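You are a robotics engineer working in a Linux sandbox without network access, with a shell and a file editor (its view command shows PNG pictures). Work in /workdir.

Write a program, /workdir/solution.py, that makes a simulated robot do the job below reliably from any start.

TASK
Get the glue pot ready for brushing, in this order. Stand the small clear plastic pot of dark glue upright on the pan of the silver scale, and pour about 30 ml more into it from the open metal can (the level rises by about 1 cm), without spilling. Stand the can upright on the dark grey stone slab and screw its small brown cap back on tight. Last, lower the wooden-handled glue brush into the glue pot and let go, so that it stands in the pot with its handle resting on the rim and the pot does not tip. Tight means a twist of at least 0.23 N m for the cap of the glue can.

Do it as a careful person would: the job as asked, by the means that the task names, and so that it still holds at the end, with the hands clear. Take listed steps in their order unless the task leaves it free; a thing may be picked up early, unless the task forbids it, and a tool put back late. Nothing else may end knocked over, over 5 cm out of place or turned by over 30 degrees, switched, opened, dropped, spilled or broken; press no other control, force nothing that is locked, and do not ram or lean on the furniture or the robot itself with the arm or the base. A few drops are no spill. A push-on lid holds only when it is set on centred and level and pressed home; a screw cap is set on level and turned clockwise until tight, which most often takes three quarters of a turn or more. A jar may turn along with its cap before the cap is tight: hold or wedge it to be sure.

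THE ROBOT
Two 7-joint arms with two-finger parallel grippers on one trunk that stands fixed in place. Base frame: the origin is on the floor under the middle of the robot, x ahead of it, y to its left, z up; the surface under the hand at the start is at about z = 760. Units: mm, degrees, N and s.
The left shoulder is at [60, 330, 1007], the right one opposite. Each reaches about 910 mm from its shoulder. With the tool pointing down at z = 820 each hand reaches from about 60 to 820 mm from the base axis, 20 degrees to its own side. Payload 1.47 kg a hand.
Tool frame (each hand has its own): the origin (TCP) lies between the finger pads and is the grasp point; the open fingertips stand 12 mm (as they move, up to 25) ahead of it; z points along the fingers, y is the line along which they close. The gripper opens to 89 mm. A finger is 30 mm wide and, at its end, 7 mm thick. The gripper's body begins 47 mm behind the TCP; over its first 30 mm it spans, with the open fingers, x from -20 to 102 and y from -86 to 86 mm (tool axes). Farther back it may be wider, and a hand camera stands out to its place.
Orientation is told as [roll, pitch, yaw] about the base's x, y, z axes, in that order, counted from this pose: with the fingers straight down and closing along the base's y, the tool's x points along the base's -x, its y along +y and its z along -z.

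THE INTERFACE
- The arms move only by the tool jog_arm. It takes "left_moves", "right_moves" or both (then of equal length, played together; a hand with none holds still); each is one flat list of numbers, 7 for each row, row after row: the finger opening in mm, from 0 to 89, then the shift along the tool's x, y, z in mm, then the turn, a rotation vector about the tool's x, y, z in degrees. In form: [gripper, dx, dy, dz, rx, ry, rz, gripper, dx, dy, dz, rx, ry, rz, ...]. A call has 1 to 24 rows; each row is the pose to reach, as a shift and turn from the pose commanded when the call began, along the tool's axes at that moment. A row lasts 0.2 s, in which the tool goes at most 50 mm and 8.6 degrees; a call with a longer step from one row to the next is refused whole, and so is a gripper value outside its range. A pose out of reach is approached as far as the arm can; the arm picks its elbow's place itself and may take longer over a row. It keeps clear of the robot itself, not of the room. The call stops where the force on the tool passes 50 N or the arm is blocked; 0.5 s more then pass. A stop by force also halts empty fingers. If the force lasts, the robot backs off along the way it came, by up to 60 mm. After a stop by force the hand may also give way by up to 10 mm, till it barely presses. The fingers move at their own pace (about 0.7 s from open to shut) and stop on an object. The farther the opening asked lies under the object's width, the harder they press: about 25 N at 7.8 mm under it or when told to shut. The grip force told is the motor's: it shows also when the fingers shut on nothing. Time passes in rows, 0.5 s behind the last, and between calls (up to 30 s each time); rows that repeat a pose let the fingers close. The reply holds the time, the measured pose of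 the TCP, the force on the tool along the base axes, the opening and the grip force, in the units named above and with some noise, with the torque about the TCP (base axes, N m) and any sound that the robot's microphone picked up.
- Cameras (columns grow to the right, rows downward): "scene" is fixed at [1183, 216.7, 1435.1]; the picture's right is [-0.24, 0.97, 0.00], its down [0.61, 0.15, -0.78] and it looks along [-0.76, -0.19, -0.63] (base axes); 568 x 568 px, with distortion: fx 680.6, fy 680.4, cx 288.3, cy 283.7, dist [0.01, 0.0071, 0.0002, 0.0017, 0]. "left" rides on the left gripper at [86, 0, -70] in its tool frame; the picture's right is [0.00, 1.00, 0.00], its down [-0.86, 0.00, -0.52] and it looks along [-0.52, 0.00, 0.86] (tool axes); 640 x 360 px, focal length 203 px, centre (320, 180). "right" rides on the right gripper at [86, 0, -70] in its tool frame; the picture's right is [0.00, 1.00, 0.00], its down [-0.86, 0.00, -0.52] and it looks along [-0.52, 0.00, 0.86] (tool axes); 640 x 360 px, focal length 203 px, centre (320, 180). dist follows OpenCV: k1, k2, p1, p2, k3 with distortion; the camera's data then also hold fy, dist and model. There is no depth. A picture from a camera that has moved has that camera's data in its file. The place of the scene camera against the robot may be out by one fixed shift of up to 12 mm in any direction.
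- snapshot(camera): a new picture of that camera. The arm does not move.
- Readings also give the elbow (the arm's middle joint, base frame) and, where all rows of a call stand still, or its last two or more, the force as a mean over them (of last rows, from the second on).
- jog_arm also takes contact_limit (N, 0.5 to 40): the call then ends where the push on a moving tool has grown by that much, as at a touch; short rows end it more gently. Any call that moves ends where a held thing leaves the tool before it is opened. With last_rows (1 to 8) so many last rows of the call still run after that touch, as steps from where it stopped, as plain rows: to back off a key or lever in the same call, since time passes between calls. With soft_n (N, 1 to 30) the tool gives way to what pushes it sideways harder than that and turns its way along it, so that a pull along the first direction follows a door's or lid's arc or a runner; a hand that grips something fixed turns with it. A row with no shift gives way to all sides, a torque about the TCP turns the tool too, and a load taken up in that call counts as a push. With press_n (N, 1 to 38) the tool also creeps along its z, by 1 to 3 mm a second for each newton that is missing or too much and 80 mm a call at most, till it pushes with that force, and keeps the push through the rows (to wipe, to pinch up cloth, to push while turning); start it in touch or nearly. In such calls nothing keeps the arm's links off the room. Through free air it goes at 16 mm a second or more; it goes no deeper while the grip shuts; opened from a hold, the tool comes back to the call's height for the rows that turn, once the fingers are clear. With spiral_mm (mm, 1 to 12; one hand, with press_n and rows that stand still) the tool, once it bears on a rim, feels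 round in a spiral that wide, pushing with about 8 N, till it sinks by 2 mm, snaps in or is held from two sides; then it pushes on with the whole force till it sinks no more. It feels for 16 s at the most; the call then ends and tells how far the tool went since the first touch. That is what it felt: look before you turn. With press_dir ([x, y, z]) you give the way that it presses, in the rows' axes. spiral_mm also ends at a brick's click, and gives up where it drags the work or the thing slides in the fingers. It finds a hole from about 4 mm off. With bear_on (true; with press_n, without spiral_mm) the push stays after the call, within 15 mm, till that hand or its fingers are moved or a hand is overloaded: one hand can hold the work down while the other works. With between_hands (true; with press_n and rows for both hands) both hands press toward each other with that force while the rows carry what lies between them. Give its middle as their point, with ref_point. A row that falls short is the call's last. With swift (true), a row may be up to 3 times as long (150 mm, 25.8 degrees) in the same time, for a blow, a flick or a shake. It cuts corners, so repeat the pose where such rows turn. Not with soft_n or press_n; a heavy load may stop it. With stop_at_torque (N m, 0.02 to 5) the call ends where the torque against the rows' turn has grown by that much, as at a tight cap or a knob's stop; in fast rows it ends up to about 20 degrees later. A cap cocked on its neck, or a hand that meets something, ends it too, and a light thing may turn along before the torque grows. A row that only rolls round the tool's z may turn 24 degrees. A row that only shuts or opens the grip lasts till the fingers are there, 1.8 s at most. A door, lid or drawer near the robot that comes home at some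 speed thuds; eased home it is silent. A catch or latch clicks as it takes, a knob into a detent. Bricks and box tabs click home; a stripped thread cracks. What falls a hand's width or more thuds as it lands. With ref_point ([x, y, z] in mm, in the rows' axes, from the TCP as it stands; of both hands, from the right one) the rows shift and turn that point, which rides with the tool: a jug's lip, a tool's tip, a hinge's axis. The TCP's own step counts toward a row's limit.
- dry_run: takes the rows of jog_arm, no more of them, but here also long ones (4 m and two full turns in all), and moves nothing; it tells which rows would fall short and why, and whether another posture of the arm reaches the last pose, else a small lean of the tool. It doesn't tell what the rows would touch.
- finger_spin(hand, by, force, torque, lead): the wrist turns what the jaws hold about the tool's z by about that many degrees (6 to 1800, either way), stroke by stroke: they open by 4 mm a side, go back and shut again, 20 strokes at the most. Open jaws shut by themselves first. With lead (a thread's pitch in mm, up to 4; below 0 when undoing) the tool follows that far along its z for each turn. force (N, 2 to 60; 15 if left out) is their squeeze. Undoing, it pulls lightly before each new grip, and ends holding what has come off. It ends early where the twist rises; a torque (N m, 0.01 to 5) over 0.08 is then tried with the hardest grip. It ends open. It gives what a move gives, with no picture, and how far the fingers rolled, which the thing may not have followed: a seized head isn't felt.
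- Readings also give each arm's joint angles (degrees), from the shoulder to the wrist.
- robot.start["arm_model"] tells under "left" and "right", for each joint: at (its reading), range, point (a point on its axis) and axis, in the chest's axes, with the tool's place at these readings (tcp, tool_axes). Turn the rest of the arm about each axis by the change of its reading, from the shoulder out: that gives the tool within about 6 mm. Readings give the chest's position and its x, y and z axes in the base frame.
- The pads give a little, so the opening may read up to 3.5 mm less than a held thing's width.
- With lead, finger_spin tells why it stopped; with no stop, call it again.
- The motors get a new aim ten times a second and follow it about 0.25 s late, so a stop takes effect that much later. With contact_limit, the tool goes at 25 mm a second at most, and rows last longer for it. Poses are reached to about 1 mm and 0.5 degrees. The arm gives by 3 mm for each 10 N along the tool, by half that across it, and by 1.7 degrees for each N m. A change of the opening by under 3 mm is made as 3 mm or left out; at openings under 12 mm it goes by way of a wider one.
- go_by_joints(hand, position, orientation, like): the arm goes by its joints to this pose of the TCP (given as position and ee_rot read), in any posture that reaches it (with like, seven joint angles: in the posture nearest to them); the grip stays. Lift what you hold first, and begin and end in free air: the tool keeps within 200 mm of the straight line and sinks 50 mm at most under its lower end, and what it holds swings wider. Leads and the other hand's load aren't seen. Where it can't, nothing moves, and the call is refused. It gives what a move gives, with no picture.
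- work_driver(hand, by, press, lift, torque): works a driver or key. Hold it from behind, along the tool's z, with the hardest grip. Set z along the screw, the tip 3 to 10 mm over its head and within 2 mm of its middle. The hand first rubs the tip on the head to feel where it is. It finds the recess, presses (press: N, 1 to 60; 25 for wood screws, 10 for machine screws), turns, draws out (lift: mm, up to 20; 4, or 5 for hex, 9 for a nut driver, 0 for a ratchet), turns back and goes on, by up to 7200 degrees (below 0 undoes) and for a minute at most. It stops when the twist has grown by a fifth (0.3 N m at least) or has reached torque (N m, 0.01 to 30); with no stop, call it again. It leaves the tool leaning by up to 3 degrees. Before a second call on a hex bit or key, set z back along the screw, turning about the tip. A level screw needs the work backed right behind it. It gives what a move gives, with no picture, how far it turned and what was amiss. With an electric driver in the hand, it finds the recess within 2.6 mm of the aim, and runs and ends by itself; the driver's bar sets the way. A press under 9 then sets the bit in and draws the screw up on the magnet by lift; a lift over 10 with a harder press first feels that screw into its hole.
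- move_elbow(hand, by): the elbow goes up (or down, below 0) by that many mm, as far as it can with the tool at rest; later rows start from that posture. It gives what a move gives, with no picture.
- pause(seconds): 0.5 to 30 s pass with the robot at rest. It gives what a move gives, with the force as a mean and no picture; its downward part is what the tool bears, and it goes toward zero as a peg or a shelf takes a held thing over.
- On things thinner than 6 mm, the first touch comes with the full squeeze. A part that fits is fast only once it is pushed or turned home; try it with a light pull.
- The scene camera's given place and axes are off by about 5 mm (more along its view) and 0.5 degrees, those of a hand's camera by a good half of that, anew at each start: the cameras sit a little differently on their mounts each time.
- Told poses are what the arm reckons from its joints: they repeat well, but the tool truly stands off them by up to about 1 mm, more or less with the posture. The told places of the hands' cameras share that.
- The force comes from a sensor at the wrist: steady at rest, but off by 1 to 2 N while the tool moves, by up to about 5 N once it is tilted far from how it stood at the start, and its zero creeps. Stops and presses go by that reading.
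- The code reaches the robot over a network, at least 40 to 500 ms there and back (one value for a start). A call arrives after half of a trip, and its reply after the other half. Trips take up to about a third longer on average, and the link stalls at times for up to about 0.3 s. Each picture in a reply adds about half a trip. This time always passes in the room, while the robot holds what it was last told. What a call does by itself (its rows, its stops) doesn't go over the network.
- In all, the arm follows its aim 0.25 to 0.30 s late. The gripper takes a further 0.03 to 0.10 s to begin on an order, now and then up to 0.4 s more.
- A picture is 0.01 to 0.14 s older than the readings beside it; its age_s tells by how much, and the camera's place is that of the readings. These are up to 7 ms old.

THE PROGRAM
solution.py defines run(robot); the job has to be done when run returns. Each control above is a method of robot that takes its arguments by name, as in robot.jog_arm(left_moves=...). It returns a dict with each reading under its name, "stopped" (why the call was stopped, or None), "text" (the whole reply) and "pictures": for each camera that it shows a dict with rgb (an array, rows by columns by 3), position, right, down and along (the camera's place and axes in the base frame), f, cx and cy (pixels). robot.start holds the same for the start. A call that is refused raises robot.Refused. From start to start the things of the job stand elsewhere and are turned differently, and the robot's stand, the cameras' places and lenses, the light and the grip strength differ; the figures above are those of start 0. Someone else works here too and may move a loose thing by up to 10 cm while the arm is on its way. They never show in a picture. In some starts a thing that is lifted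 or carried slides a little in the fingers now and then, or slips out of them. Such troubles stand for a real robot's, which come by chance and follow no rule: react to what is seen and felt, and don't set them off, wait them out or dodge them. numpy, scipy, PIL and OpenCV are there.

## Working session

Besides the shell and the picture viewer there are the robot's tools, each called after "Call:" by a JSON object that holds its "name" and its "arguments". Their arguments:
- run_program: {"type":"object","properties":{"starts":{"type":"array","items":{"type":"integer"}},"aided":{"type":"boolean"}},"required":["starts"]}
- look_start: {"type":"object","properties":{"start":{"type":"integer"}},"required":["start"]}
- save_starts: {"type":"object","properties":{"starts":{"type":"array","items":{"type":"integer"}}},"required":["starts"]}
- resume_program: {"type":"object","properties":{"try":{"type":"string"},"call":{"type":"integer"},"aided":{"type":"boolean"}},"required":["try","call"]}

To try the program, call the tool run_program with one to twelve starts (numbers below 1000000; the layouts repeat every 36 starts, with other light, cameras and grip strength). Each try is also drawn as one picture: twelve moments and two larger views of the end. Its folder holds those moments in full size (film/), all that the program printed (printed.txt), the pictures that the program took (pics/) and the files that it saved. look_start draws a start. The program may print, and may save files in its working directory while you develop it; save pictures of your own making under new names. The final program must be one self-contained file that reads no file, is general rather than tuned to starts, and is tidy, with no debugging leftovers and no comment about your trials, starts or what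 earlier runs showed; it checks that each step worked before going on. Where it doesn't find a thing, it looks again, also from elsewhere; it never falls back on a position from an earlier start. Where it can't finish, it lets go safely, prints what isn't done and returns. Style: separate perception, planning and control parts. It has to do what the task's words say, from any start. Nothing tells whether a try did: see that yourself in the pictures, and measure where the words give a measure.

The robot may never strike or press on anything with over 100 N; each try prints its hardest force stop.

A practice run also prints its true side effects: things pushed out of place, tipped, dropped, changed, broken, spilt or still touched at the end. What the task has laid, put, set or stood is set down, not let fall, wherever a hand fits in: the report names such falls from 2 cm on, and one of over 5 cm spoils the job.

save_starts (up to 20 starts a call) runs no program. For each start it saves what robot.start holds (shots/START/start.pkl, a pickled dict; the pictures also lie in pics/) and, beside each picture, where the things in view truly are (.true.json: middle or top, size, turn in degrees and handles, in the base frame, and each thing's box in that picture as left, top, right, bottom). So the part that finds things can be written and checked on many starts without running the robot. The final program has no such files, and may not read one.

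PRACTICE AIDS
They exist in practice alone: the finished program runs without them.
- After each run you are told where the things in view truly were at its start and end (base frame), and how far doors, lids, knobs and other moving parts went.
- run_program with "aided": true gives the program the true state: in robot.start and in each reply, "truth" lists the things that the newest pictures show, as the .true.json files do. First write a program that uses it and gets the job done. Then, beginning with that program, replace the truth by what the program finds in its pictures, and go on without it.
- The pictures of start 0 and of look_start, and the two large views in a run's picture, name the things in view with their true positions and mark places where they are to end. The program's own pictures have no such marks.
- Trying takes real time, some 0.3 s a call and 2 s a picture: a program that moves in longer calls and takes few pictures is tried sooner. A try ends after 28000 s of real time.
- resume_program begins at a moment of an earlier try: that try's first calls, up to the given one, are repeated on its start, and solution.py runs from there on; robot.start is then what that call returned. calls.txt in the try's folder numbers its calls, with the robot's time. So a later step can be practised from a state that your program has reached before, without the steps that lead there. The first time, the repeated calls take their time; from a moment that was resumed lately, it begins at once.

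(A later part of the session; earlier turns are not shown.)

```bash
cd /workdir; cat src/p2_planning.py
```

```text
# ======================================================================================
# Planning
# ======================================================================================

FREE_HEIGHT = TABLE + 290  # a tool up here is over everything on the table
WRIST_BEHIND_TCP, WRIST_REACH = 247.0, 660.0
TRIALS = 1500
RANDOM = np.random.default_rng(0)

LOOKOUTS = {  # a free hand rests at its first one
    "left": [Pose(vector(480, 250, 1160), tool_axes(0, 8, 180)),
             Pose(vector(500, 60, 1150), tool_axes(-15, 15, 180)),
             Pose(vector(370, 100, 1120), tool_axes(0, -5, 180))],
    "right": [Pose(vector(390, -370, 1140), tool_axes(25, 5, 180)),
              Pose(vector(520, -260, 1130), tool_axes(10, 12, 180)),
              Pose(vector(370, -200, 1120), tool_axes(0, -5, 180))],
}
ASIDE = Pose(vector(380, 420, 1140), tool_axes(0, 8, 180))  # leaves the pot to the right hand
OPEN = 89.0


def grasp(offset, tilt, roll=0.0):
    """How a thing sits in a tool that has taken it at an offset from its origin."""
    return seen_from(Pose(vector(*offset), tool_axes(0, tilt, roll)), Pose(np.zeros(3), np.eye(3)))


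Hold = namedtuple("Hold", "in_tool opening width stand_offs freedom")
"""A way to hold a thing. The stand-offs, each back and up, lead to it; freedom is for find_held."""

POT_HOLD = Hold(grasp((0, 0, 38), 0, 180), OPEN, 67.5, [(0, 150), (0, 70), (0, 50)],
                [(-8, 8), (0, 0), (-4, 32), (0, 0)])
CAN_HOLD = Hold(grasp((-5, 0, 80), 75), OPEN, 84.5, [(90, 70), (50, 22), (50, 0)],
                [(-64, 8), (-1, -1), (-12, 24), (-24, 24)])
CAN_BRACE = Hold(grasp((-7, 0, 55), 82), OPEN, 84.5, [(110, 110), (60, 55), (60, 0)], None)
CAP_HOLD = Hold(grasp((-4.5, 0, 30.5), 42), 55.0, 36.5, [(0, 110), (0, 45), (0, 25)], None)
BRUSH_HOLD = Hold(grasp((78, 0, 26.5), 0), 40.0, 11.5, [(0, 130), (0, 55), (0, 25)],
                  [(-24, 24), (0, 0), (0, 0), (-40, 40)])
STROKE, THREAD_PITCH = 50.0, 3.0  # one stroke turns the cap this far
BRUSH_LEAN = 39.0  # at which the handle just meets the rim

Reach = namedtuple("Reach", "arm joints other_arm")
"""An arm, how it stands, and the balls that cover the other one."""
Route = namedtuple("Route", "pick way postures room")
"""The chosen alternative: its index, by name its poses and the joints at them, its least room."""


class Setback(Exception):
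    """A step went wrong in a way that another go may put right."""


class Arm:
    """The kinematics and bulk of one arm, for many postures at a time."""

    def __init__(self, model, chest):
        self.zero = np.array(model["at"])
        self.low, self.high = np.array(model["range"]).T
        self.points = point_of(chest, model["point"])
        self.shoulder = self.points[0]
        axes = rotate(chest.axes, model["axis"])
        self.axes = axes / np.linalg.norm(axes, axis=1, keepdims=True)
        self.crosses = np.array([np.cross(np.eye(3), axis) for axis in self.axes])
        tool = Rotation.from_matrix(np.transpose(model["tool_axes"])).as_matrix()
        self.tool = composed(chest, Pose(np.array(model["tcp"]), tool))

    def bearing(self, place):
        return azimuth_of(place - self.shoulder)

    def raised(self, pose, height=FREE_HEIGHT):
        """A tool pose lifted to free air, and drawn in as far as the arm's length asks."""
        place = vector(pose.place[..., 0], pose.place[..., 1], np.maximum(pose.place[..., 2], height))
        wrist = place - WRIST_BEHIND_TCP * pose.axes[..., 2] - self.shoulder
        excess = spacing(wrist, 0) - np.sqrt(np.maximum(WRIST_REACH ** 2 - wrist[..., 2] ** 2, 0))
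        return Pose(place - heading(azimuth_of(wrist)) * np.maximum(excess, 0)[..., None], pose.axes)

    def forward(self, joints):
        """The tool's poses, and each joint's point and axis."""
        angles = np.radians(joints - self.zero).T[..., None, None]
        axes, shift = np.broadcast_to(np.eye(3), (len(joints), 3, 3)), 0.0
        points, directions = [], []
        for point, axis, cross, angle in zip(self.points, self.axes, self.crosses, angles):
            points.append(axes @ point + shift)
            directions.append(axes @ axis)
            axes = axes @ (np.eye(3) + np.sin(angle) * cross + (1 - np.cos(angle)) * (cross @ cross))
            shift = points[-1] - axes @ point
        return composed(Pose(shift, axes), self.tool), np.stack(points, 1), np.stack(directions, 1)

    def solve(self, goal, joints, rounds):
        """Joints that reach the goal poses with least motion, and by how much they miss."""
        for remaining in range(rounds, -1, -1):
            tool, points, directions = self.forward(joints)
            twist = Rotation.from_matrix(goal.axes @ inverse(tool.axes)).as_rotvec()
            error = np.hstack([goal.place - tool.place, 200 * twist])
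            if not remaining:
                return joints, np.linalg.norm(error, axis=1)
            rates = np.dstack([np.cross(directions, tool.place[:, None] - points), 200 * directions])
            damped = inverse(rates) @ rates + 100 * np.eye(6)
            change = np.degrees(rates @ np.linalg.solve(damped, error[..., None]))[..., 0]
            change *= np.minimum(1, 25 / (np.abs(change).max(1, keepdims=True) + 1e-9))
            joints = np.clip(joints + change, self.low, self.high)

    def balls(self, joints, gap):
        """Centres and radii of balls that cover the hand and the forearm; the elbow comes last."""
        half, share = gap / 2, gap / 89
        pairs = [(x, half + 4, 18 - 12 * share ** 3, 7) for x in (-8, 8)]
        pairs += [(0, half + 9, -25, 16), (0, 42 + 34 * share, -45 - 25 * share ** 2, 13),
                  (0, 27, -72, 27), (0, 20, -105, 33)]
        hand = np.array([(x, side * y, z, radius) for x, y, z, radius in pairs for side in (-1, 1)]
                        + [(-42, 0, -102, 23), (93, 0, -87, 21), (0, 0, -140, 46), (0, 0, -185, 45)])
        tool, points, directions = self.forward(joints)
        elbow, wrist = points[:, 3], points[:, 4]
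        forearm = directions[:, 4] * ((elbow - wrist) * directions[:, 4]).sum(1, keepdims=True)
        links = [wrist + side * 35 * directions[:, 5] for side in (-1, 1)]
        links += [wrist + part * forearm for part in (0.25, 0.5, 0.75)] + [elbow]
        centres = np.hstack([tool.place[:, None] + hand[:, :3] @ inverse(tool.axes), np.stack(links, 1)])
        return centres, np.r_[hand[:, 3], 48, 48, 52, 52, 52, 85]


def beside(points, obstacle):
    """Level distance from an obstacle's side; below 0 within it."""
    out = np.abs((points - obstacle.pose.place) @ obstacle.pose.axes[:, :2]) - obstacle.half
    return np.linalg.norm(np.maximum(out, 0), axis=-1) + np.minimum(out.max(-1), 0) - obstacle.radius


def roominess(centres, radii, obstacles, other_arm):
    """How much room each posture leaves; the slim parts of the hand need less than the links."""
    bulky = radii >= 45
    room = np.where(bulky, centres[..., 2] - TABLE, np.inf)
    for obstacle in obstacles:
        aside, above = beside(centres, obstacle), centres[..., 2] - obstacle.top
        outside = np.hypot(np.maximum(aside, 0), np.maximum(above, 0))
        room = np.minimum(room, outside + np.minimum(np.maximum(aside, above), 0))
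    others, other_radii = other_arm
    apart = (centres ** 2).sum(-1)[..., None] + (others ** 2).sum(-1) - 2 * centres @ others.T
    room = np.minimum(room, (np.sqrt(np.abs(apart)) - other_radii).min(-1) - 10) - radii
    return np.where(bulky, room, 10 + 2 * room).min(-1)


def best_route(reach, way, obstacles, cost=0.0, gap=OPEN, regroup=True):
    """Picks, among alternative ways, the one that the arm can follow with most room to spare.

    With regroup the arm goes to the first pose by its joints, in any posture; else it jogs there.
    """
    arm = reach.arm
    way = {name: Pose(np.broadcast_to(place, (TRIALS, 3)), np.broadcast_to(axes, (TRIALS, 3, 3)))
           for name, (place, axes) in way.items()}

    def ease(postures):
        centres, radii = arm.balls(postures, gap)
        margin = np.minimum(postures - arm.low, arm.high - postures).min(1)
        sagging = np.maximum(arm.shoulder[2] + 15 - centres[:, -1, 2], 0)
        room = roominess(centres, radii, obstacles, reach.other_arm)
        return np.minimum(np.minimum(room, 2 * margin), 50) - sagging

    def by_joints(goal, postures):
        blend = RANDOM.uniform(0, 1.5, (TRIALS, 1)).clip(0, 1)
        seeds = postures + blend * (0.9 * RANDOM.uniform(arm.low, arm.high, (TRIALS, 7)) - postures)
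        reached, miss = arm.solve(goal, seeds, 30)
        eases = [ease(postures + share * (reached - postures)) for share in np.linspace(0.2, 1, 7)]
        travel = np.abs(reached - postures).max(1)
        return reached, np.min(eases, 0) - 0.03 * travel - 100 * np.maximum(miss - 1, 0)

    def by_jogging(goal, postures):
        begin = arm.forward(postures)[0]
        shift = goal.place - begin.place
        twist = turn_between(begin.axes, goal.axes)
        lengths = np.maximum(np.linalg.norm(shift, axis=1) / 45, np.linalg.norm(twist, axis=1) / 10)
        steps, eases = int(np.median(lengths)) + 1, []
        for share in np.arange(1, steps + 1) / steps:
            before = postures
            postures, miss = arm.solve(Pose(begin.place + share * shift, begin.axes @ turn(twist, share)), before, 3)
            jerk = np.maximum(np.abs(postures - before).max(1) - 12, 0)
            eases.append(ease(postures) - 2 * jerk - 100 * np.maximum(miss - 1, 0))
        return postures, np.min(eases, 0)

    alive, postures, trail = np.arange(TRIALS), np.tile(reach.joints, (TRIALS, 1)), {}
    worst, total = np.full(TRIALS, np.inf), np.zeros(TRIALS)
    for legs, (name, goal) in enumerate(way.items(), 1):
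        travel = by_joints if regroup and legs == 1 else by_jogging
        postures, eased = travel(Pose(goal.place[alive], goal.axes[alive]), postures)
        trail[name] = dict(zip(alive, postures))
        worst[alive], total[alive] = np.minimum(worst[alive], eased), total[alive] + eased
        keep = np.argsort((cost - worst - total / legs)[alive])[:max(3 * len(alive) // 4, 300)]
        alive, postures = alive[keep], postures[keep]
    pick = alive[0]
    if worst[pick] < -10:
        raise Setback("no way for the arm with room enough")
    return Route(pick, {name: Pose(pose.place[pick], pose.axes[pick]) for name, pose in way.items()},
                 {name: trail[name][pick] for name in way}, worst[pick])


def spread(low, high):
    return RANDOM.uniform(low, high, TRIALS)


def upright(place, azimuth):
    return Pose(place, turn(UP, azimuth))


def backed(tool, by, up=0.0):
    """A tool pose drawn back level, against the way its fingers point, and lifted."""
    return shifted(tool, up * UP - by * heading(azimuth_of(tool.axes[..., 2])))


def viewpoints(target, azimuth, elevation, distance, swivel):
    """Tool poses, camera toward the arm's side, that show a target from a direction."""
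    toward = -(heading(azimuth) * np.cos(np.radians(elevation))[:, None]
               + UP * np.sin(np.radians(elevation))[:, None])
    facing = azimuth + 180 + swivel
    ahead = np.degrees(np.arctan2((toward * heading(facing)).sum(1), -toward[:, 2]))
    axes = tool_axes(facing, ahead - 20, 180)
    return Pose(target - toward * distance[:, None] - axes @ CAMERA_IN_TOOL, axes)


def withdrawn(tool):
    return shifted(tool, -70 * tool.axes[..., 2])


def taking_way(arm, thing, hold):
    """From free air by two places to look from, and one to go straight in from, to the grasp."""
    take = carrying(thing, hold.in_tool)
    far, near, poised = (backed(take, *stand_off) for stand_off in hold.stand_offs)
    return {"enter": arm.raised(far), "far": far, "near": near, "poised": poised, "take": take}


def leaving_way(arm, tool):
    return {"clear": withdrawn(tool), "leave": arm.raised(withdrawn(tool))}


def plan_rest(reach, bench, lookout):
    return best_route(reach, {"enter": lookout}, bench.obstacles())


def plan_pot(reach, bench):
    """From above; then a carry just as high as what lies in the way asks."""
    pot, spot = bench[POT].place, point_of(bench.pan, [-10, -10, 0])
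    taking, setting = spread(-40, 130), spread(-20, 60)
    path = np.linspace(pot, spot, 30)
    height = 16 + max(obstacle.top for obstacle in bench.obstacles(POT)
                      if beside(path, obstacle).min() < POT_RADIUS + 18)
    way = taking_way(reach.arm, upright(pot, taking), POT_HOLD)
    put = carrying(upright(spot, setting), POT_HOLD.in_tool)
    way |= {"lift": shifted(way["take"], (height - pot[2]) * UP),
            "over": shifted(put, (height - spot[2]) * UP), "put": put}
    return best_route(reach, way | leaving_way(reach.arm, put), bench.obstacles(POT),
                      0.1 * np.abs(taking) + 0.1 * np.abs(setting))


def pouring(pot, azimuth, tilt):
    """The can's pose, tipped to the right of an azimuth, with its lip over the pot."""
    height = np.interp(tilt, [0, 30, 45, 60, 75, 90, 110], [150, 125, 92, 70, 55, 36, 30])
    aside = np.interp(tilt, [0, 30, 45], [90, 35, 10])
    lip = pot + (POT_HEIGHT + height) * UP + aside * heading(azimuth + 90)
    axes = turn(heading(azimuth), tilt) @ turn(UP, azimuth)
    return Pose(lip - rotate(axes, [0, -NECK_RADIUS, CAN_HEIGHT]), axes)


def overhead(can):
    """The can's pose at the height at which it passes over the pot."""
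    return Pose(vector(can.place[..., 0], can.place[..., 1], PAN_TOP + POT_HEIGHT + 60), can.axes)


def can_spot(bench, left, right):
    """The place on the slab nearest to its middle that both arms reach with ease."""
    room = SLAB_HALF[0] - CAN_RADIUS - 10
    offsets = grid(np.linspace(-room, room, 25), np.linspace(-room, room, 25), [SLAB_TOP - TABLE])
    places = point_of(bench[SLAB], offsets)
    stretch = (np.maximum(spacing(places, left.shoulder) - 760, 0) ** 2
               + np.maximum(spacing(places, right.shoulder) - 785, 0) ** 2)
    return places[np.argmin(stretch + 0.05 * spacing(offsets, 0) ** 2)]


def setting_way(arm, spot, in_tool):
    can = upright(spot, arm.bearing(spot) + spread(-10, 40))
    put = carrying(can, in_tool)
    return {"over": carrying(overhead(can), in_tool), "put": put} | leaving_way(arm, put)


def plan_can(reach, bench, spot):
    """From the side, in a posture that lasts through pouring and setting down; also the pour's azimuth."""
    can = upright(bench[CAN].place, reach.arm.bearing(bench[CAN].place) + spread(-15, 40))
    azimuth = spread(-10, 35)
    tipping = [pouring(bench[POT].place, azimuth, tilt) for tilt in (0, 45, 90, 110, 45, 0)]
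    carried = [overhead(can), overhead(tipping[0]), *tipping, overhead(tipping[0])]
    way = taking_way(reach.arm, can, CAN_HOLD)
    way |= {index: carrying(pose, CAN_HOLD.in_tool) for index, pose in enumerate(carried)}
    route = best_route(reach, way | setting_way(reach.arm, spot, CAN_HOLD.in_tool), bench.obstacles(CAN))
    return route, azimuth[route.pick]


def plan_setting(reach, bench, spot, in_tool):
    return best_route(reach, setting_way(reach.arm, spot, in_tool), bench.obstacles(CAN), regroup=False)


def plan_reading(reach, bench):
    """A view of the display from the right, under the pouring hand."""
    side = azimuth_of(bench[SCALE].axes[:, 0]) + spread(-125, -95)
    distance, swivel = spread(235, 290), spread(-75, -10)
    look = viewpoints(point_of(bench[SCALE], DISPLAY_MIDDLE), side, spread(38, 47), distance, swivel)
    way = {"enter": reach.arm.raised(backed(look, 40)), "look": look}
    return best_route(reach, way, bench.obstacles(CAN), 0.1 * distance)


def plan_cap(reach, bench, loose):
    """Fingers at a slant, so that the camera looks straight down on cap and mouth.

    A loose cap is fetched first. Either way the route goes on through the strokes on the can.
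    """
    arm, seat = reach.arm, bench[CAN].place + CAP_SEAT * UP
    cap = upright(seat, arm.bearing(seat) + STROKE / 2 + spread(-15, 15))
    begin = carrying(cap, CAP_HOLD.in_tool)
    end = carrying(Pose(seat, cap.axes @ turn(UP, -STROKE)), CAP_HOLD.in_tool)
    if loose:
        place = bench[CAP].place
        way = taking_way(arm, upright(place, arm.bearing(place) + spread(-25, 35)), CAP_HOLD)
        way |= {"lift": arm.raised(way["take"], begin.place[:, 2] + 45), "hover": backed(begin, 50, 42)}
    else:
        way = taking_way(arm, cap, CAP_HOLD)
    way |= {"begin": begin, "end": end, "again": begin, "last": end} | leaving_way(arm, end)
    return best_route(reach, way, bench.obstacles(CAN), gap=CAP_HOLD.opening)


def plan_brace(reach, bench):
    """The other hand's hold low on the can."""
    can = upright(bench[CAN].place, reach.arm.bearing(bench[CAN].place) + spread(-15, 40))
    return best_route(reach, taking_way(reach.arm, can, CAN_BRACE), bench.obstacles(CAN))


def brush_pose(tip, facing, tilt, roll):
    """The brush with its tip at a place, as a tool with that azimuth, tilt and roll would hold it."""
    axes = tool_axes(facing, tilt, roll) @ BRUSH_HOLD.in_tool.axes
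    return Pose(tip - rotate(axes, BRUSH_TIP), axes)


def dipping_way(arm, pot, in_tool):
    """The brush goes in leaning, till its tip is at the far wall and its handle at the rim."""
    facing, tilt = arm.bearing(pot) + spread(-25, 25), spread(65, 90)
    roll = np.degrees(np.arccos(np.cos(np.radians(BRUSH_LEAN)) / np.sin(np.radians(tilt))))
    roll *= RANDOM.choice([-1, 1], TRIALS)
    leaning = heading(azimuth_of(tool_axes(facing, tilt, roll)[..., 0]))
    tips = {"above": pot + 115 * UP, "rim": pot + 78 * UP, "put": pot + 8 * UP - 22 * leaning}
    way = {name: carrying(brush_pose(tip, facing, tilt, roll), in_tool) for name, tip in tips.items()}
    return way | leaving_way(arm, way["put"])


def plan_brush(reach, bench):
    """From above; then the brush is brought near the pot, high over the can."""
    arm, pot = reach.arm, bench[POT].place
    way = taking_way(arm, bench[BRUSH], BRUSH_HOLD)
    facing = arm.bearing(pot) + spread(-15, 15)
    nearby = brush_pose(pot + (CAN_HEIGHT + 45) * UP - 100 * heading(facing), facing, 60, 0)
    way |= {"lift": arm.raised(way["take"]), "nearby": carrying(nearby, BRUSH_HOLD.in_tool)}
    way |= dipping_way(arm, pot, BRUSH_HOLD.in_tool)
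    return best_route(reach, way, bench.obstacles(BRUSH), gap=BRUSH_HOLD.opening)


def plan_dip(reach, bench, in_tool):
    way = dipping_way(reach.arm, bench[POT].place, in_tool)
    return best_route(reach, way, bench.obstacles(BRUSH), gap=BRUSH_HOLD.opening, regroup=False)


class Dosing:
    """Chooses short pours, each from what the one before it gave."""

    EMPTY_CAN = 240.0
    FLOW = 0.6  # grams in one row, for each degree of tilt past the brink
    DRAIN = 17.0  # grams that move the brink by one degree
    RAMP_ROWS = 1.5

    def __init__(self, can_weight):
        self.brink = self.brink_for(can_weight / 0.00981 - self.EMPTY_CAN) - 4
        self.flowing = False

    @staticmethod
    def brink_for(millilitres):
        """The tilt at which that much glue reaches the can's lip."""
        x, y, z = grid(np.arange(-42, 43, 3.0), np.arange(-42, 43, 3.0), np.arange(2.5, CAN_HEIGHT, 3)).T
        inside = np.hypot(x, y) < np.interp(z, [122, 150], [41.5, 15])
        tilts = np.radians(np.arange(110.0, 30.0, -1))
        heights = np.outer(np.cos(tilts), z[inside] - CAN_HEIGHT) - np.outer(np.sin(tilts), x[inside] - 15)
        return np.interp(millilitres, 0.027 * (heights < 0).sum(1), np.degrees(tilts))

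    def next_pour(self, missing):
        """The tilt to go to and the number of rows to stay there."""
        portion = missing if self.flowing and missing < 14 else min(0.6 * missing, 16)
        head = np.clip(portion / (self.FLOW * (4 + self.RAMP_ROWS)), 1.8, 3.5)
        rows = np.clip(round(portion / (self.FLOW * head) - self.RAMP_ROWS), 1, 6 if self.flowing else 4)
        return self.brink + head, int(rows)

    def note(self, tilt, rows, gained):
        self.brink = tilt - gained / (self.FLOW * (rows + self.RAMP_ROWS)) + gained / self.DRAIN
        self.flowing |= gained > 1
```

```bash
cd /workdir; cat src/p3_control.py
```

```text
# ======================================================================================
# Control
# ======================================================================================

DOSE, DOSE_TOLERANCE = 31.0, 3.0  # grams
TIGHT, TWIST_LIMIT = 0.28, 0.33  # N m
MOST_SETBACKS = 10


@dataclass
class Load:
    """A held thing, where it sits in the tool, and the poses that it has been carried through."""

    thing: Thing
    hold: Hold
    in_tool: Pose
    trail: list


class Hand:
    """One arm with its gripper and camera."""

    def __init__(self, robot, side, readings):
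        self.robot, self.side, self.readings = robot, side, readings
        chest = Pose(np.array(readings["chest position"]), np.transpose(readings["chest axes"]))
        self.arm = Arm(readings["arm_model"][side], chest)
        self.aim, self.opening, self.load, self.mount = self.pose, OPEN, None, CAMERA_IN_TOOL

    def read(self, name):
        return np.array(self.readings[f"{self.side}_{name}"], float)

    @property
    def pose(self):
        turned = Rotation.from_euler("xyz", self.read("ee_rot"), degrees=True).as_matrix()
        return Pose(self.read("position"), turned @ FINGERS_DOWN)

    @property
    def load_pose(self):
        return composed(self.pose, self.load.in_tool)

    def is_at(self, pose):
        return (np.linalg.norm(self.pose.place - pose.place) < 4
                and np.linalg.norm(turn_between(self.pose.axes, pose.axes)) < 3)

    def spans(self, hold):
        return abs(self.read("finger_gap") - hold.width) < 3.5

    def order(self, control, **arguments):
        """Makes a call and notes its readings; tells why it was stopped, if it was."""
        try:
            reply = getattr(self.robot, control)(**arguments)
        except self.robot.Refused as refusal:
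            raise Setback(f"the robot refused a move: {refusal}") from refusal
        self.readings.update(reply)
        return reply["stopped"]

    def look(self):
        picture = self.robot.snapshot(camera=self.side)["pictures"][self.side]
        return View(picture, self.pose, self.read("finger_gap"), self.mount)

    def calibrate_camera(self):
        self.mount = self.mount + camera_offset([self.look()])

    def borne(self):
        """The downward force on the hand at rest."""
        self.order("pause", seconds=1.0)
        return -self.read("mean force")[2]

    def follow(self, poses, step=40.0, spin=7.0, **options):
        """Jogs through poses, of which a repeated one is a row's wait; tells what cut that short."""
        rows = []
        for begin, end in zip([self.aim, *poses], poses):
            shift, twist = end.place - begin.place, turn_between(begin.axes, end.axes)
            count = int(max(np.linalg.norm(shift) / step, np.linalg.norm(twist) / spin) - 1e-6) + 1
            rows += [Pose(begin.place + share * shift, begin.axes @ turn(twist, share))
                     for share in np.arange(1, count + 1) / count]
        while rows:
            batch, rows = rows[:24], rows[24:]
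            moves = [[self.opening, *seen_from(self.aim, row).place, *turn_between(self.aim.axes, row.axes)]
                     for row in batch]
            stopped = self.order("jog_arm", **{f"{self.side}_moves": np.ravel(moves).tolist()}, **options)
            if stopped or not self.is_at(batch[-1]):
                self.aim = self.pose
                return stopped or "it fell short"
            self.aim = batch[-1]
        return None

    def play(self, poses, **pace):
        """Like follow, where nothing should be met and the load should stay."""
        trouble = self.follow(poses, **pace)
        if self.load and not self.spans(self.load.hold):
            thing, self.load = self.load.thing, None
            raise Setback(f"the {thing.name} has left the fingers")
        if trouble:
            raise Setback(f"the {self.side} hand didn't get there: {trouble}")

    def move(self, *poses, **pace):
        for pose in poses:
            if self.load:
                self.load.trail.append(composed(pose, self.load.in_tool))
            self.play([pose], **pace)

    def carry(self, *poses, **pace):
        """Brings the load to these poses."""
        self.move(*(carrying(pose, self.load.in_tool) for pose in poses), **pace)

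    def retrace(self, legs_to_keep):
        """Carries the load back the way it came."""
        trail = self.load.trail
        while len(trail) > legs_to_keep:
            trail.pop()
            self.play([carrying(trail[-1], self.load.in_tool)], step=20, spin=4)

    def enter(self, route):
        """Goes by the joints to the first pose of a route."""
        pose = route.way["enter"]
        with warnings.catch_warnings():
            warnings.simplefilter("ignore")  # at gimbal lock any of the angles' solutions will do
            angles = Rotation.from_matrix(pose.axes @ FINGERS_DOWN).as_euler("xyz", degrees=True)
        stopped = self.order("go_by_joints", hand=self.side, position=pose.place.tolist(),
                             orientation=angles.tolist(), like=route.postures["enter"].tolist())
        self.aim = self.pose
        if stopped:
            raise Setback(f"the {self.side} arm was stopped: {stopped}")

    def grip(self, opening):
        if opening != self.opening:
            self.opening = opening
            self.follow([self.aim])

    def feel_to(self, pose, force):
        """Creeps toward a pose until something is touched; tells how much of the way is left."""
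        for _ in range(3):
            before = self.pose.place
            if not self.follow([pose], step=5, contact_limit=force):
                break
            if np.linalg.norm(self.pose.place - before) < 2:
                break
        return np.linalg.norm(self.pose.place - pose.place)

    def lower_onto(self, pose, force, depth=10.0):
        """Lowers the load until it bears; tells how high over the pose that is."""
        tool = carrying(pose, self.load.in_tool)
        if not self.follow([shifted(tool, -depth * UP)], step=4, contact_limit=force):
            raise Setback(f"nothing bears the {self.load.thing.name}")
        return self.pose.place[2] - tool.place[2]

    def release(self):
        hold, self.load = self.load.hold, None
        self.grip(hold.opening)

    def leave(self):
        """Draws the empty hand out and up into free air."""
        if self.pose.place[2] < FREE_HEIGHT - 5:
            self.move(*leaving_way(self.arm, self.aim).values(), step=25)
        self.grip(OPEN)

    def put_back(self):
        """Sets the load down where it was taken."""
        self.retrace(2)
        self.follow([shifted(carrying(self.load.trail[0], self.load.in_tool), -10 * UP)],
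                    step=4, contact_limit=4)
        self.release()


class Job:
    """The steps of the job. Each begins with free hands; the look round after it shows if it held."""

    def __init__(self, robot):
        self.robot, self.bench = robot, Bench()
        readings = dict(robot.start)
        self.hands = self.left, self.right = Hand(robot, "left", readings), Hand(robot, "right", readings)
        self.views, self.vantages = [], iter(())
        self.tare, self.poured = None, 0.0
        self.cap_set_on = self.cap_tight = self.brush_dipped = False
        self.to_do = ["stand the pot on the scale", "top up the pot", "stand the can on the slab",
                      "screw the cap on tight", "stand the brush in the pot"]

    # ---- keeping track of the bench ----

    def reach(self, hand):
        other = self.right if hand is self.left else self.left
        centres, radii = other.arm.balls(other.read("joint angles")[None], other.read("finger_gap"))
        return Reach(hand.arm, hand.read("joint angles"), (centres[0], radii))

    def park(self, hand, pose):
        if not hand.is_at(pose):
            hand.enter(plan_rest(self.reach(hand), self.bench, pose))

    def looks_round(self):
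        """Yields more and more views from the hands, and at last the scene camera's."""
        views = [hand.look() for hand in self.hands if not hand.is_at(LOOKOUTS[hand.side][0])]
        for lookouts in zip(LOOKOUTS["left"], LOOKOUTS["right"]):
            for hand, lookout in zip(self.hands, lookouts):
                self.park(hand, lookout)
            views = views + [hand.look() for hand in self.hands]
            yield views
        yield [View(self.robot.snapshot(camera="scene")["pictures"]["scene"])]

    def sight(self, thing, search):
        """The thing's pose by the first views that show it, or None."""
        self.vantages, vantages = itertools.tee(self.vantages)
        for views in vantages:
            sighting = search(views)
            if sighting.score >= thing.least:
                return sighting.pose
        return None

    def find(self, thing):
        pose = self.sight(thing, lambda views: self.bench.search(views, thing))
        if pose is None:
            raise Setback(f"the {thing.name} is nowhere to be seen")
        self.bench[thing] = pose

    def refind(self, thing, hand, known, tolerance):
        """A thing's pose by a close look, provided that it is still about where it was."""
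        sighting = find_standing([hand.look()], thing, known.place[2], known.place, 48)
        if sighting.score < thing.least or spacing(sighting.pose.place, known.place) > tolerance:
            raise Setback(f"the {thing.name} is not where it was")
        return sighting.pose if thing.rod else Pose(sighting.pose.place, known.axes)

    def confirm(self, thing):
        """Raises a setback if a thing shows elsewhere than before."""
        known = self.bench[thing].place
        sighting = find_standing([hand.look() for hand in self.hands], thing, known[2], known, 120)
        if sighting.score >= thing.least and spacing(sighting.pose.place, known) > 18:
            raise Setback(f"the {thing.name} has been moved")

    def next_step(self):
        """Looks the bench over; gives the first step that is still to do, or None."""
        bench, self.vantages = self.bench, self.looks_round()
        for thing in (SCALE, SLAB, POT):
            self.find(thing)
        if self.cap_set_on:
            capped = self.sight(CAPPED_CAN, lambda views: find_standing(
                views, CAPPED_CAN, SLAB_TOP, bench[CAN].place, 40))
            self.cap_set_on = capped is not None
            bench[CAN] = capped or bench[CAN]
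        if not self.cap_set_on:
            self.find(CAN)
        if self.brush_dipped:
            self.brush_dipped = self.sight(HANDLE, lambda views: find_leaning(views, bench[POT])) is not None
        steps = [("stand the pot on the scale", bench.pot_on_pan, self.stand_pot),
                 ("top up the pot", self.poured > DOSE - DOSE_TOLERANCE, self.top_up),
                 ("stand the can on the slab", bench.can_on_slab, self.stand_can),
                 ("screw the cap on tight", self.cap_set_on and self.cap_tight, self.cap_can),
                 ("stand the brush in the pot", self.brush_dipped, self.stand_brush)]
        self.to_do = [name for name, done, _ in steps if not done]
        return next((step for _, done, step in steps if not done), None)

    # ---- taking and leaving things ----

    def close_in(self, hand, thing, known, route, hold):
        """Follows a route to its grasp, put right by two close looks, and stops short of gripping."""
        hand.enter(route)
        hand.grip(hold.opening)
        way = {name: seen_from(known, pose) for name, pose in route.way.items()}
        for name, tolerance in (("far", 25), ("near", 10)):
            hand.move(composed(known, way[name]))
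            known = self.refind(thing, hand, known, tolerance)
        hand.move(composed(known, way["poised"]))
        if hand.feel_to(composed(known, way["take"]), 5) > 3:
            raise Setback(f"the fingers met something on their way round the {thing.name}")

    def grasp(self, hand, thing, hold):
        hand.grip(0.0)
        if not hand.spans(hold):
            raise Setback(f"the fingers have missed the {thing.name}")
        hand.load = Load(thing, hold, hold.in_tool, [composed(hand.aim, hold.in_tool)])

    def check_load(self, hand, most_slide, most_pivot):
        """Looks where the load sits in the fingers now; too far a move calls for a new grasp."""
        load = hand.load
        sighting = find_held(hand.look(), load.thing, load.hold.in_tool, load.hold.freedom)
        if sighting.score < load.thing.least:
            raise Setback(f"the {load.thing.name} doesn't show in the fingers")
        load.in_tool = sighting.pose
        slide = np.linalg.norm(rotate(inverse(load.in_tool.axes), load.in_tool.place)
                               - rotate(inverse(load.hold.in_tool.axes), load.hold.in_tool.place))
        pivot = np.linalg.norm(turn_between(load.hold.in_tool.axes, load.in_tool.axes))
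        if slide > most_slide or pivot > most_pivot:
            raise Setback(f"the {load.thing.name} has moved in the fingers")

    def set_down(self, hand, pose, force):
        """Stands the load on its place, and lets go only where it bears at the right height."""
        thing = hand.load.thing
        hand.carry(shifted(pose, 14 * UP), step=15)
        if hand.lower_onto(pose, force) > 7:
            self.check_load(hand, 35, 12)
            if hand.lower_onto(pose, force) > 7:
                raise Setback(f"the {thing.name} bears too high up")
        self.bench[thing] = standing([*hand.load_pose.place[:2], 0], pose.place[2])
        hand.release()
        hand.leave()

    def recover(self):
        """Sets down what is held and brings both hands into free air."""
        for hand in self.hands:
            for _ in range(3):
                try:
                    if hand.load:
                        hand.put_back()
                    elif hand.opening == 0:
                        hand.grip(min(hand.read("finger_gap") + 25, OPEN))
                    hand.leave()
                    break
                except Setback as setback:
                    print(f"While clearing the {hand.side} hand: {setback}.")

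    # ---- the steps ----

    def stand_pot(self):
        hand, bench = self.left, self.bench
        route = plan_pot(self.reach(hand), bench)
        self.close_in(hand, POT, bench[POT], route, POT_HOLD)
        self.grasp(hand, POT, POT_HOLD)
        hand.move(shifted(hand.aim, route.way["lift"].place - route.way["take"].place), step=12)
        self.check_load(hand, 12, 0.1)
        self.confirm(SCALE)
        hand.move(route.way["over"], step=20, spin=5)
        self.set_down(hand, composed(route.way["put"], POT_HOLD.in_tool), 3)

    def take_can(self):
        """Lifts the can over the pot's height; gives its weight and the azimuth to pour at."""
        hand, bench = self.left, self.bench
        route, azimuth = plan_can(self.reach(hand), bench, can_spot(bench, self.left.arm, self.right.arm))
        self.close_in(hand, CAN, bench[CAN], route, CAN_HOLD)
        unloaded = hand.borne()
        self.grasp(hand, CAN, CAN_HOLD)
        hand.carry(shifted(hand.load.trail[0], 30 * UP), step=10)
        self.check_load(hand, 20, 10)
        weight = hand.borne() - unloaded
        hand.carry(overhead(hand.load.trail[0]), step=20)
        self.check_load(hand, 20, 10)
        return weight, azimuth

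    def weigh_pot(self):
        for _ in range(3):
            grams = read_display(self.right.look(), self.bench[SCALE])
            if grams is not None:
                return grams
            self.right.move(shifted(self.right.aim, 8 * UP))
        raise Setback("the scale can't be read")

    def top_up(self):
        hand, bench = self.left, self.bench
        weight, azimuth = self.take_can()
        self.confirm(POT)
        legs_to_lift = len(hand.load.trail)

        def tipped(tilt):
            return pouring(bench[POT].place, azimuth, tilt)

        hand.carry(overhead(tipped(0)), step=25, spin=4)
        self.check_load(hand, 25, 10)
        reading = plan_reading(self.reach(self.right), bench)
        self.right.enter(reading)
        self.right.move(reading.way["look"])
        if self.tare is None:
            self.tare = self.weigh_pot()
        hand.carry(*(tipped(tilt) for tilt in (0, 30, 45, 60)), step=15, spin=3)
        self.check_load(hand, 30, 15)
        self.refind(POT, self.right, bench[POT], 12)
        self.dose(tipped, Dosing(weight))
        self.right.leave()
        self.park(self.right, LOOKOUTS["right"][0])
        hand.retrace(legs_to_lift + 1)
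        self.put_can_on_slab()

    def dose(self, tipped, dosing):
        """Pours in short dips of the can, each ending tipped back, and weighs the pot after each."""
        hand = self.left
        self.poured = self.weigh_pot() - self.tare
        while self.poured <= DOSE - DOSE_TOLERANCE:
            tilt, rows = dosing.next_pour(DOSE - self.poured)
            if tilt > 112:
                raise Setback("the can gives no more")
            dry, wet = (carrying(tipped(angle), hand.load.in_tool) for angle in (tilt - 8, tilt))
            hand.play([dry] + [wet] * (rows + 1) + [dry] * 2, step=15, spin=2.7)
            gained = self.weigh_pot() - self.tare - self.poured
            dosing.note(tilt, rows, gained)
            self.poured += gained
            self.check_load(hand, 35, 15)
        hand.play([carrying(hand.load.trail[-1], hand.load.in_tool)], step=15, spin=4)

    def stand_can(self):
        self.take_can()
        self.put_can_on_slab()

    def put_can_on_slab(self):
        hand, bench = self.left, self.bench
        self.check_load(hand, 35, 12)
        self.confirm(SLAB)
        in_tool = hand.load.in_tool
        route = plan_setting(self.reach(hand), bench, can_spot(bench, hand.arm, self.right.arm), in_tool)
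        hand.move(route.way["over"], step=25, spin=4)
        self.check_load(hand, 40, 12)
        self.set_down(hand, composed(route.way["put"], in_tool), 4)

    def brace_can(self, looks):
        hand, bench = self.right, self.bench
        self.close_in(hand, looks, bench[CAN], plan_brace(self.reach(hand), bench), CAN_BRACE)
        hand.grip(0.0)
        if not hand.spans(CAN_BRACE):
            raise Setback("the right hand has missed the can")

    def centre_cap(self):
        """Looks where the cap sits between the fingers, at the height at which it was taken."""
        hand = self.left
        hand.load.in_tool = seen_from(hand.pose, self.refind(CAP, hand, hand.load_pose, 9))

    def cap_can(self):
        hand, bench = self.left, self.bench
        loose, self.cap_tight = not self.cap_set_on, False
        if loose:
            self.find(CAP)
            self.find(BRUSH)
            route = plan_cap(self.reach(hand), bench, loose)
            self.close_in(hand, CAP, bench[CAP], route, CAP_HOLD)
            self.grasp(hand, CAP, CAP_HOLD)
            hand.move(shifted(hand.aim, 20 * UP), step=10)
            hand.move(route.way["lift"], route.way["hover"])
            bench[CAN] = self.refind(CAN, hand, bench[CAN], 15)
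            self.brace_can(CAN)
            self.seat_cap(composed(route.way["begin"], CAP_HOLD.in_tool).axes)
        else:
            self.brace_can(CAPPED_CAN)
            self.close_in(hand, CAPPED_CAN, bench[CAN], plan_cap(self.reach(hand), bench, loose), CAP_HOLD)
            self.grasp(hand, CAP, CAP_HOLD)
            self.centre_cap()
        cap, hand.load, self.cap_set_on = hand.load_pose, None, True
        self.tighten(cap)
        hand.grip(CAP_HOLD.opening)
        hand.leave()
        self.right.grip(OPEN)
        self.right.leave()

    def seat_cap(self, axes):
        """Lowers the cap onto the neck and feels round until it has sunk over it."""
        hand, bench = self.left, self.bench
        self.centre_cap()
        bench[CAN] = self.refind(CAN, hand, bench[CAN], 8)
        seat = Pose(bench[CAN].place + CAP_SEAT * UP, axes)
        hand.carry(shifted(seat, 22 * UP), step=15)
        if hand.lower_onto(seat, 4, depth=6) > 6:
            hand.follow([hand.aim] * 3, press_n=8, spiral_mm=4, press_dir=(-UP @ hand.aim.axes).tolist())
            hand.aim = hand.pose
        if not hand.spans(CAP_HOLD) or hand.load_pose.place[2] > seat.place[2] + 6:
            raise Setback("the cap hasn't gone over the neck")

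    def twist(self):
        """The torque that passes from hand to hand about the can's axis."""
        return (self.right.read("ft_torque")[2] - self.left.read("ft_torque")[2]) / 2

    def tighten(self, cap):
        """Turns the cap clockwise in strokes until it bears the twist."""
        hand = self.left
        in_tool, turned = seen_from(hand.pose, cap), 0.0

        def stroke(angles):
            return [carrying(Pose(cap.place - THREAD_PITCH * min(turned + angle, 300) / 360 * UP,
                                  turn(UP, -angle) @ cap.axes), in_tool) for angle in angles]

        slack = self.twist()
        for _ in range(20):
            hand.follow(stroke(np.linspace(5, STROKE, 10)), stop_at_torque=TWIST_LIMIT)
            if self.twist() - slack >= TIGHT:
                self.cap_tight = True
                return
            angle = -azimuth_of(cap.axes.T @ composed(hand.pose, in_tool).axes[:, 0])
            turned += angle
            hand.grip(CAP_HOLD.width + 12)
            hand.play(stroke([0]))
            slack = self.twist()
            hand.grip(0.0)
            if not hand.spans(CAP_HOLD):
                raise Setback("the fingers have lost the cap")
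        raise Setback("the cap turns without getting tight")

    def stand_brush(self):
        hand, bench = self.right, self.bench
        self.find(BRUSH)
        self.park(self.left, ASIDE)
        route = plan_brush(self.reach(hand), bench)
        self.close_in(hand, BRUSH, bench[BRUSH], route, BRUSH_HOLD)
        self.grasp(hand, BRUSH, BRUSH_HOLD)
        hand.move(shifted(hand.aim, 25 * UP), step=8)
        hand.move(route.way["lift"], route.way["nearby"], step=25, spin=5)
        self.check_load(hand, 25, 40)
        self.confirm(POT)
        in_tool = hand.load.in_tool
        dip = {name: composed(pose, in_tool) for name, pose in plan_dip(self.reach(hand), bench, in_tool).way.items()}
        hand.carry(dip["above"], step=25, spin=5)
        self.check_load(hand, 25, 40)
        hand.carry(dip["rim"], step=15)
        if hand.feel_to(carrying(dip["put"], hand.load.in_tool), 3) > 18:
            raise Setback("the brush has met the pot too high up")
        hand.release()
        self.brush_dipped = True
        hand.leave()


def run(robot):
    job, setbacks = Job(robot), 0
    for hand in job.hands:
        hand.calibrate_camera()
    for _ in range(MOST_SETBACKS + len(job.to_do)):
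        try:
            step = job.next_step()
            if step is None:
                print(f"Done: the pot has had {job.poured:.0f} g of glue.")
                return
            step()
        except Setback as setback:
            print(f"Setback: {setback}.")
            job.recover()
    print("Not done:", "; ".join(job.to_do))
```

```bash
cd /workdir; cat dev/tail.py; cat dev/build.sh; ls dev runs
```

```text
# ---------------- development tail (not part of the final program) ----------------
import pickle as _pk, time as _tm, traceback as _tb
np.set_printoptions(precision=1, suppress=True, linewidth=220)
_T, _N, _t0 = {}, [0], _tm.time()
_NAMES = {"glue pot": "glue pot", "can": "refill can of glue", "capped can": "refill can of glue", "cap": "cap of the glue can",
          "brush": "glue brush", "brush handle": "glue brush", "slab": "granite slab_top", "scale": "glue scale pan_top"}
_MID = {"glue pot": (0, 0, 31), "can": (0, 0, 83), "capped can": (0, 0, 83), "cap": (0, 0, 7.5), "brush": (49, 0, 5.5), "brush handle": (49, 0, 5.5), "slab": (0, 0, 30), "scale": (18, 0, 18)}
def _note(o):
    t = o.get("truth") or []
    for x in (t if isinstance(t, list) else t.get("things", [])):
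        _T[x["name"] + ("_top" if "top" in x else "")] = x
def _err(thing, pose):
    t = _T.get(_NAMES.get(thing.name))
    mid = point_of(pose, _MID.get(thing.name, (0, 0, 0)))
    return f"{thing.name} at {mid}" + ("" if t is None else f" err {mid - np.array(t.get('centre', t.get('top')))} true tilt {t.get('tilt')} yaw {t.get('yaw')}")
def _wrap(owner, name, after):
    f = owner[name] if isinstance(owner, dict) else getattr(owner, name)
    def g(*a, **k):
        r = f(*a, **k); after(r, *a, **k); return r
    owner.__setitem__(name, g) if isinstance(owner, dict) else setattr(owner, name, g)
class _Spy:
    def __init__(s, robot): s.r, s.start, s.Refused, s.n = robot, robot.start, robot.Refused, 0; _note(robot.start)
    def __getattr__(s, name):
        def call(**k):
            o = getattr(s.r, name)(**k); s.n += 1; _note(o); s.last = o
            if name != "snapshot":
                h = k.get("hand") or ("right" if "right_moves" in k else "left")
                opt = {a: b for a, b in k.items() if a in ("contact_limit", "press_n", "stop_at_torque")}
                snd = [l for l in o["text"].splitlines() if "sound" in l or "microph" in l]
                print(f"  {s.n:3d} t{o['t']:.0f} {name[:3]} {h[0]} {np.array(o[h + '_position'])} q{np.round(o[h + '_joint angles']).astype(int)} F{np.array(o[h + '_contact_force'])} Tz {o['left_ft_torque'][2]},{o['right_ft_torque'][2]} gap {o[h + '_finger_gap']}/{o[h + '_gripper_force']} {opt or ''} {(o['stopped'] or '')[:110]} {snd or ''}")
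            return o
        return call
def _looked(v, hand):
    _N[0] = hand.robot.n
    pic = dict(v.picture); pic["rgb"] = cv2.imencode(".png", v.picture["rgb"])[1]
    _pk.dump(dict(pic=pic, tool=tuple(v.tool), gap=v.gap, mount=hand.mount, truth=dict(_T), side=hand.side), open(f"v{_N[0]:03d}.pkl", "wb"))
_wrap(Hand, "look", _looked)
_G = globals()
_wrap(_G, "find_standing", lambda r, views, thing, level, near=None, within=None: thing is BUTTON or (r.score < 0.2 and within == 120) or print(f"   v{_N[0]} n{len(views)} L{level:.0f} w{within} {_err(thing, r.pose)} az {azimuth_of(r.pose.axes[:, 0]):.0f} score {r.score:.2f}"))
_wrap(_G, "find_held", lambda r, view, thing, g, fr: print(f"   v{_N[0]} HELD {_err(thing, composed(view.tool, r.pose))} moved {rotate(inverse(g.axes), g.place) - rotate(inverse(r.pose.axes), r.pose.place)} pivot {turn_between(g.axes, r.pose.axes)} score {r.score:.2f}"))
_wrap(_G, "find_leaning", lambda r, views, pot: print(f"   v{_N[0]} LEAN {_err(HANDLE, r.pose)} score {r.score:.2f}"))
_wrap(_G, "best_route", lambda r, *a, **k: print(f"   route {list(r.way)[-1]} room {r.room:.0f} q{np.round(list(r.postures.values())[0]).astype(int)}"))
_wrap(_G, "read_display", lambda r, *a: print(f"   v{_N[0]} DISPLAY {r} real {_tm.time() - _t0:.0f}"))
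_wrap(Job, "take_can", lambda r, *a: print("   WEIGHT", r, "brink", Dosing(r[0]).brink))
_wrap(Job, "next_step", lambda r, *a: print("STEP", r and r.__name__, f"real {_tm.time() - _t0:.0f}"))
_wrap(Dosing, "note", lambda r, s, *a: print("   POUR", a, "brink", s.brink))
if SKIP_POUR:
    def _dose(self, tipped, dosing):
        self.left.play([carrying(tipped(70), self.left.load.in_tool)], step=15, spin=3); self.check_load(self.left, 35, 15); self.weigh_pot(); self.poured = DOSE
        self.left.play([carrying(self.left.load.trail[-1], self.left.load.in_tool)], step=15, spin=4)
    Job.dose = _dose
_run = run
def run(robot):
    _run(_Spy(robot)); print(f"real {_tm.time() - _t0:.0f}")
# usage: build.sh [skip|full|final]
cd /workdir/src; python - "$1" <<'PY'
import sys,glob
s="\n\n\n".join(open(f).read().strip("\n") for f in sorted(glob.glob("p*.py")))+"\n"
open("/workdir/dev/sol.py","w").write(s)
m=sys.argv[1]
if m in("skip","full"): open("/workdir/solution.py","w").write(s+f"\nSKIP_POUR = {m=='skip'}\n"+open("/workdir/dev/tail.py").read())
if m=="final": open("/workdir/solution.py","w").write(s)
PY
dev:
__pycache__
base.py
build.sh
ctl.py
fing.py
font.txt
glyphs.py
glyphs2.py
ocr.py
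plan0.py
search1.py
search2.py
search3.py
search4.py
search5.py
sol.py
summ.py
t1.py
tail.py
tp1.py
tp2.py
tp3.py
tp4.py
tp5.py
tp6.py
tp7.py
tp8.py
tq1.py

runs:
003_start0
004_start0
005_start0
006_start0
007_start0
007_start1
008_start0
009_start0
010_start0
011_start0
012_start0
013_start14
014_start14
015_start0
```

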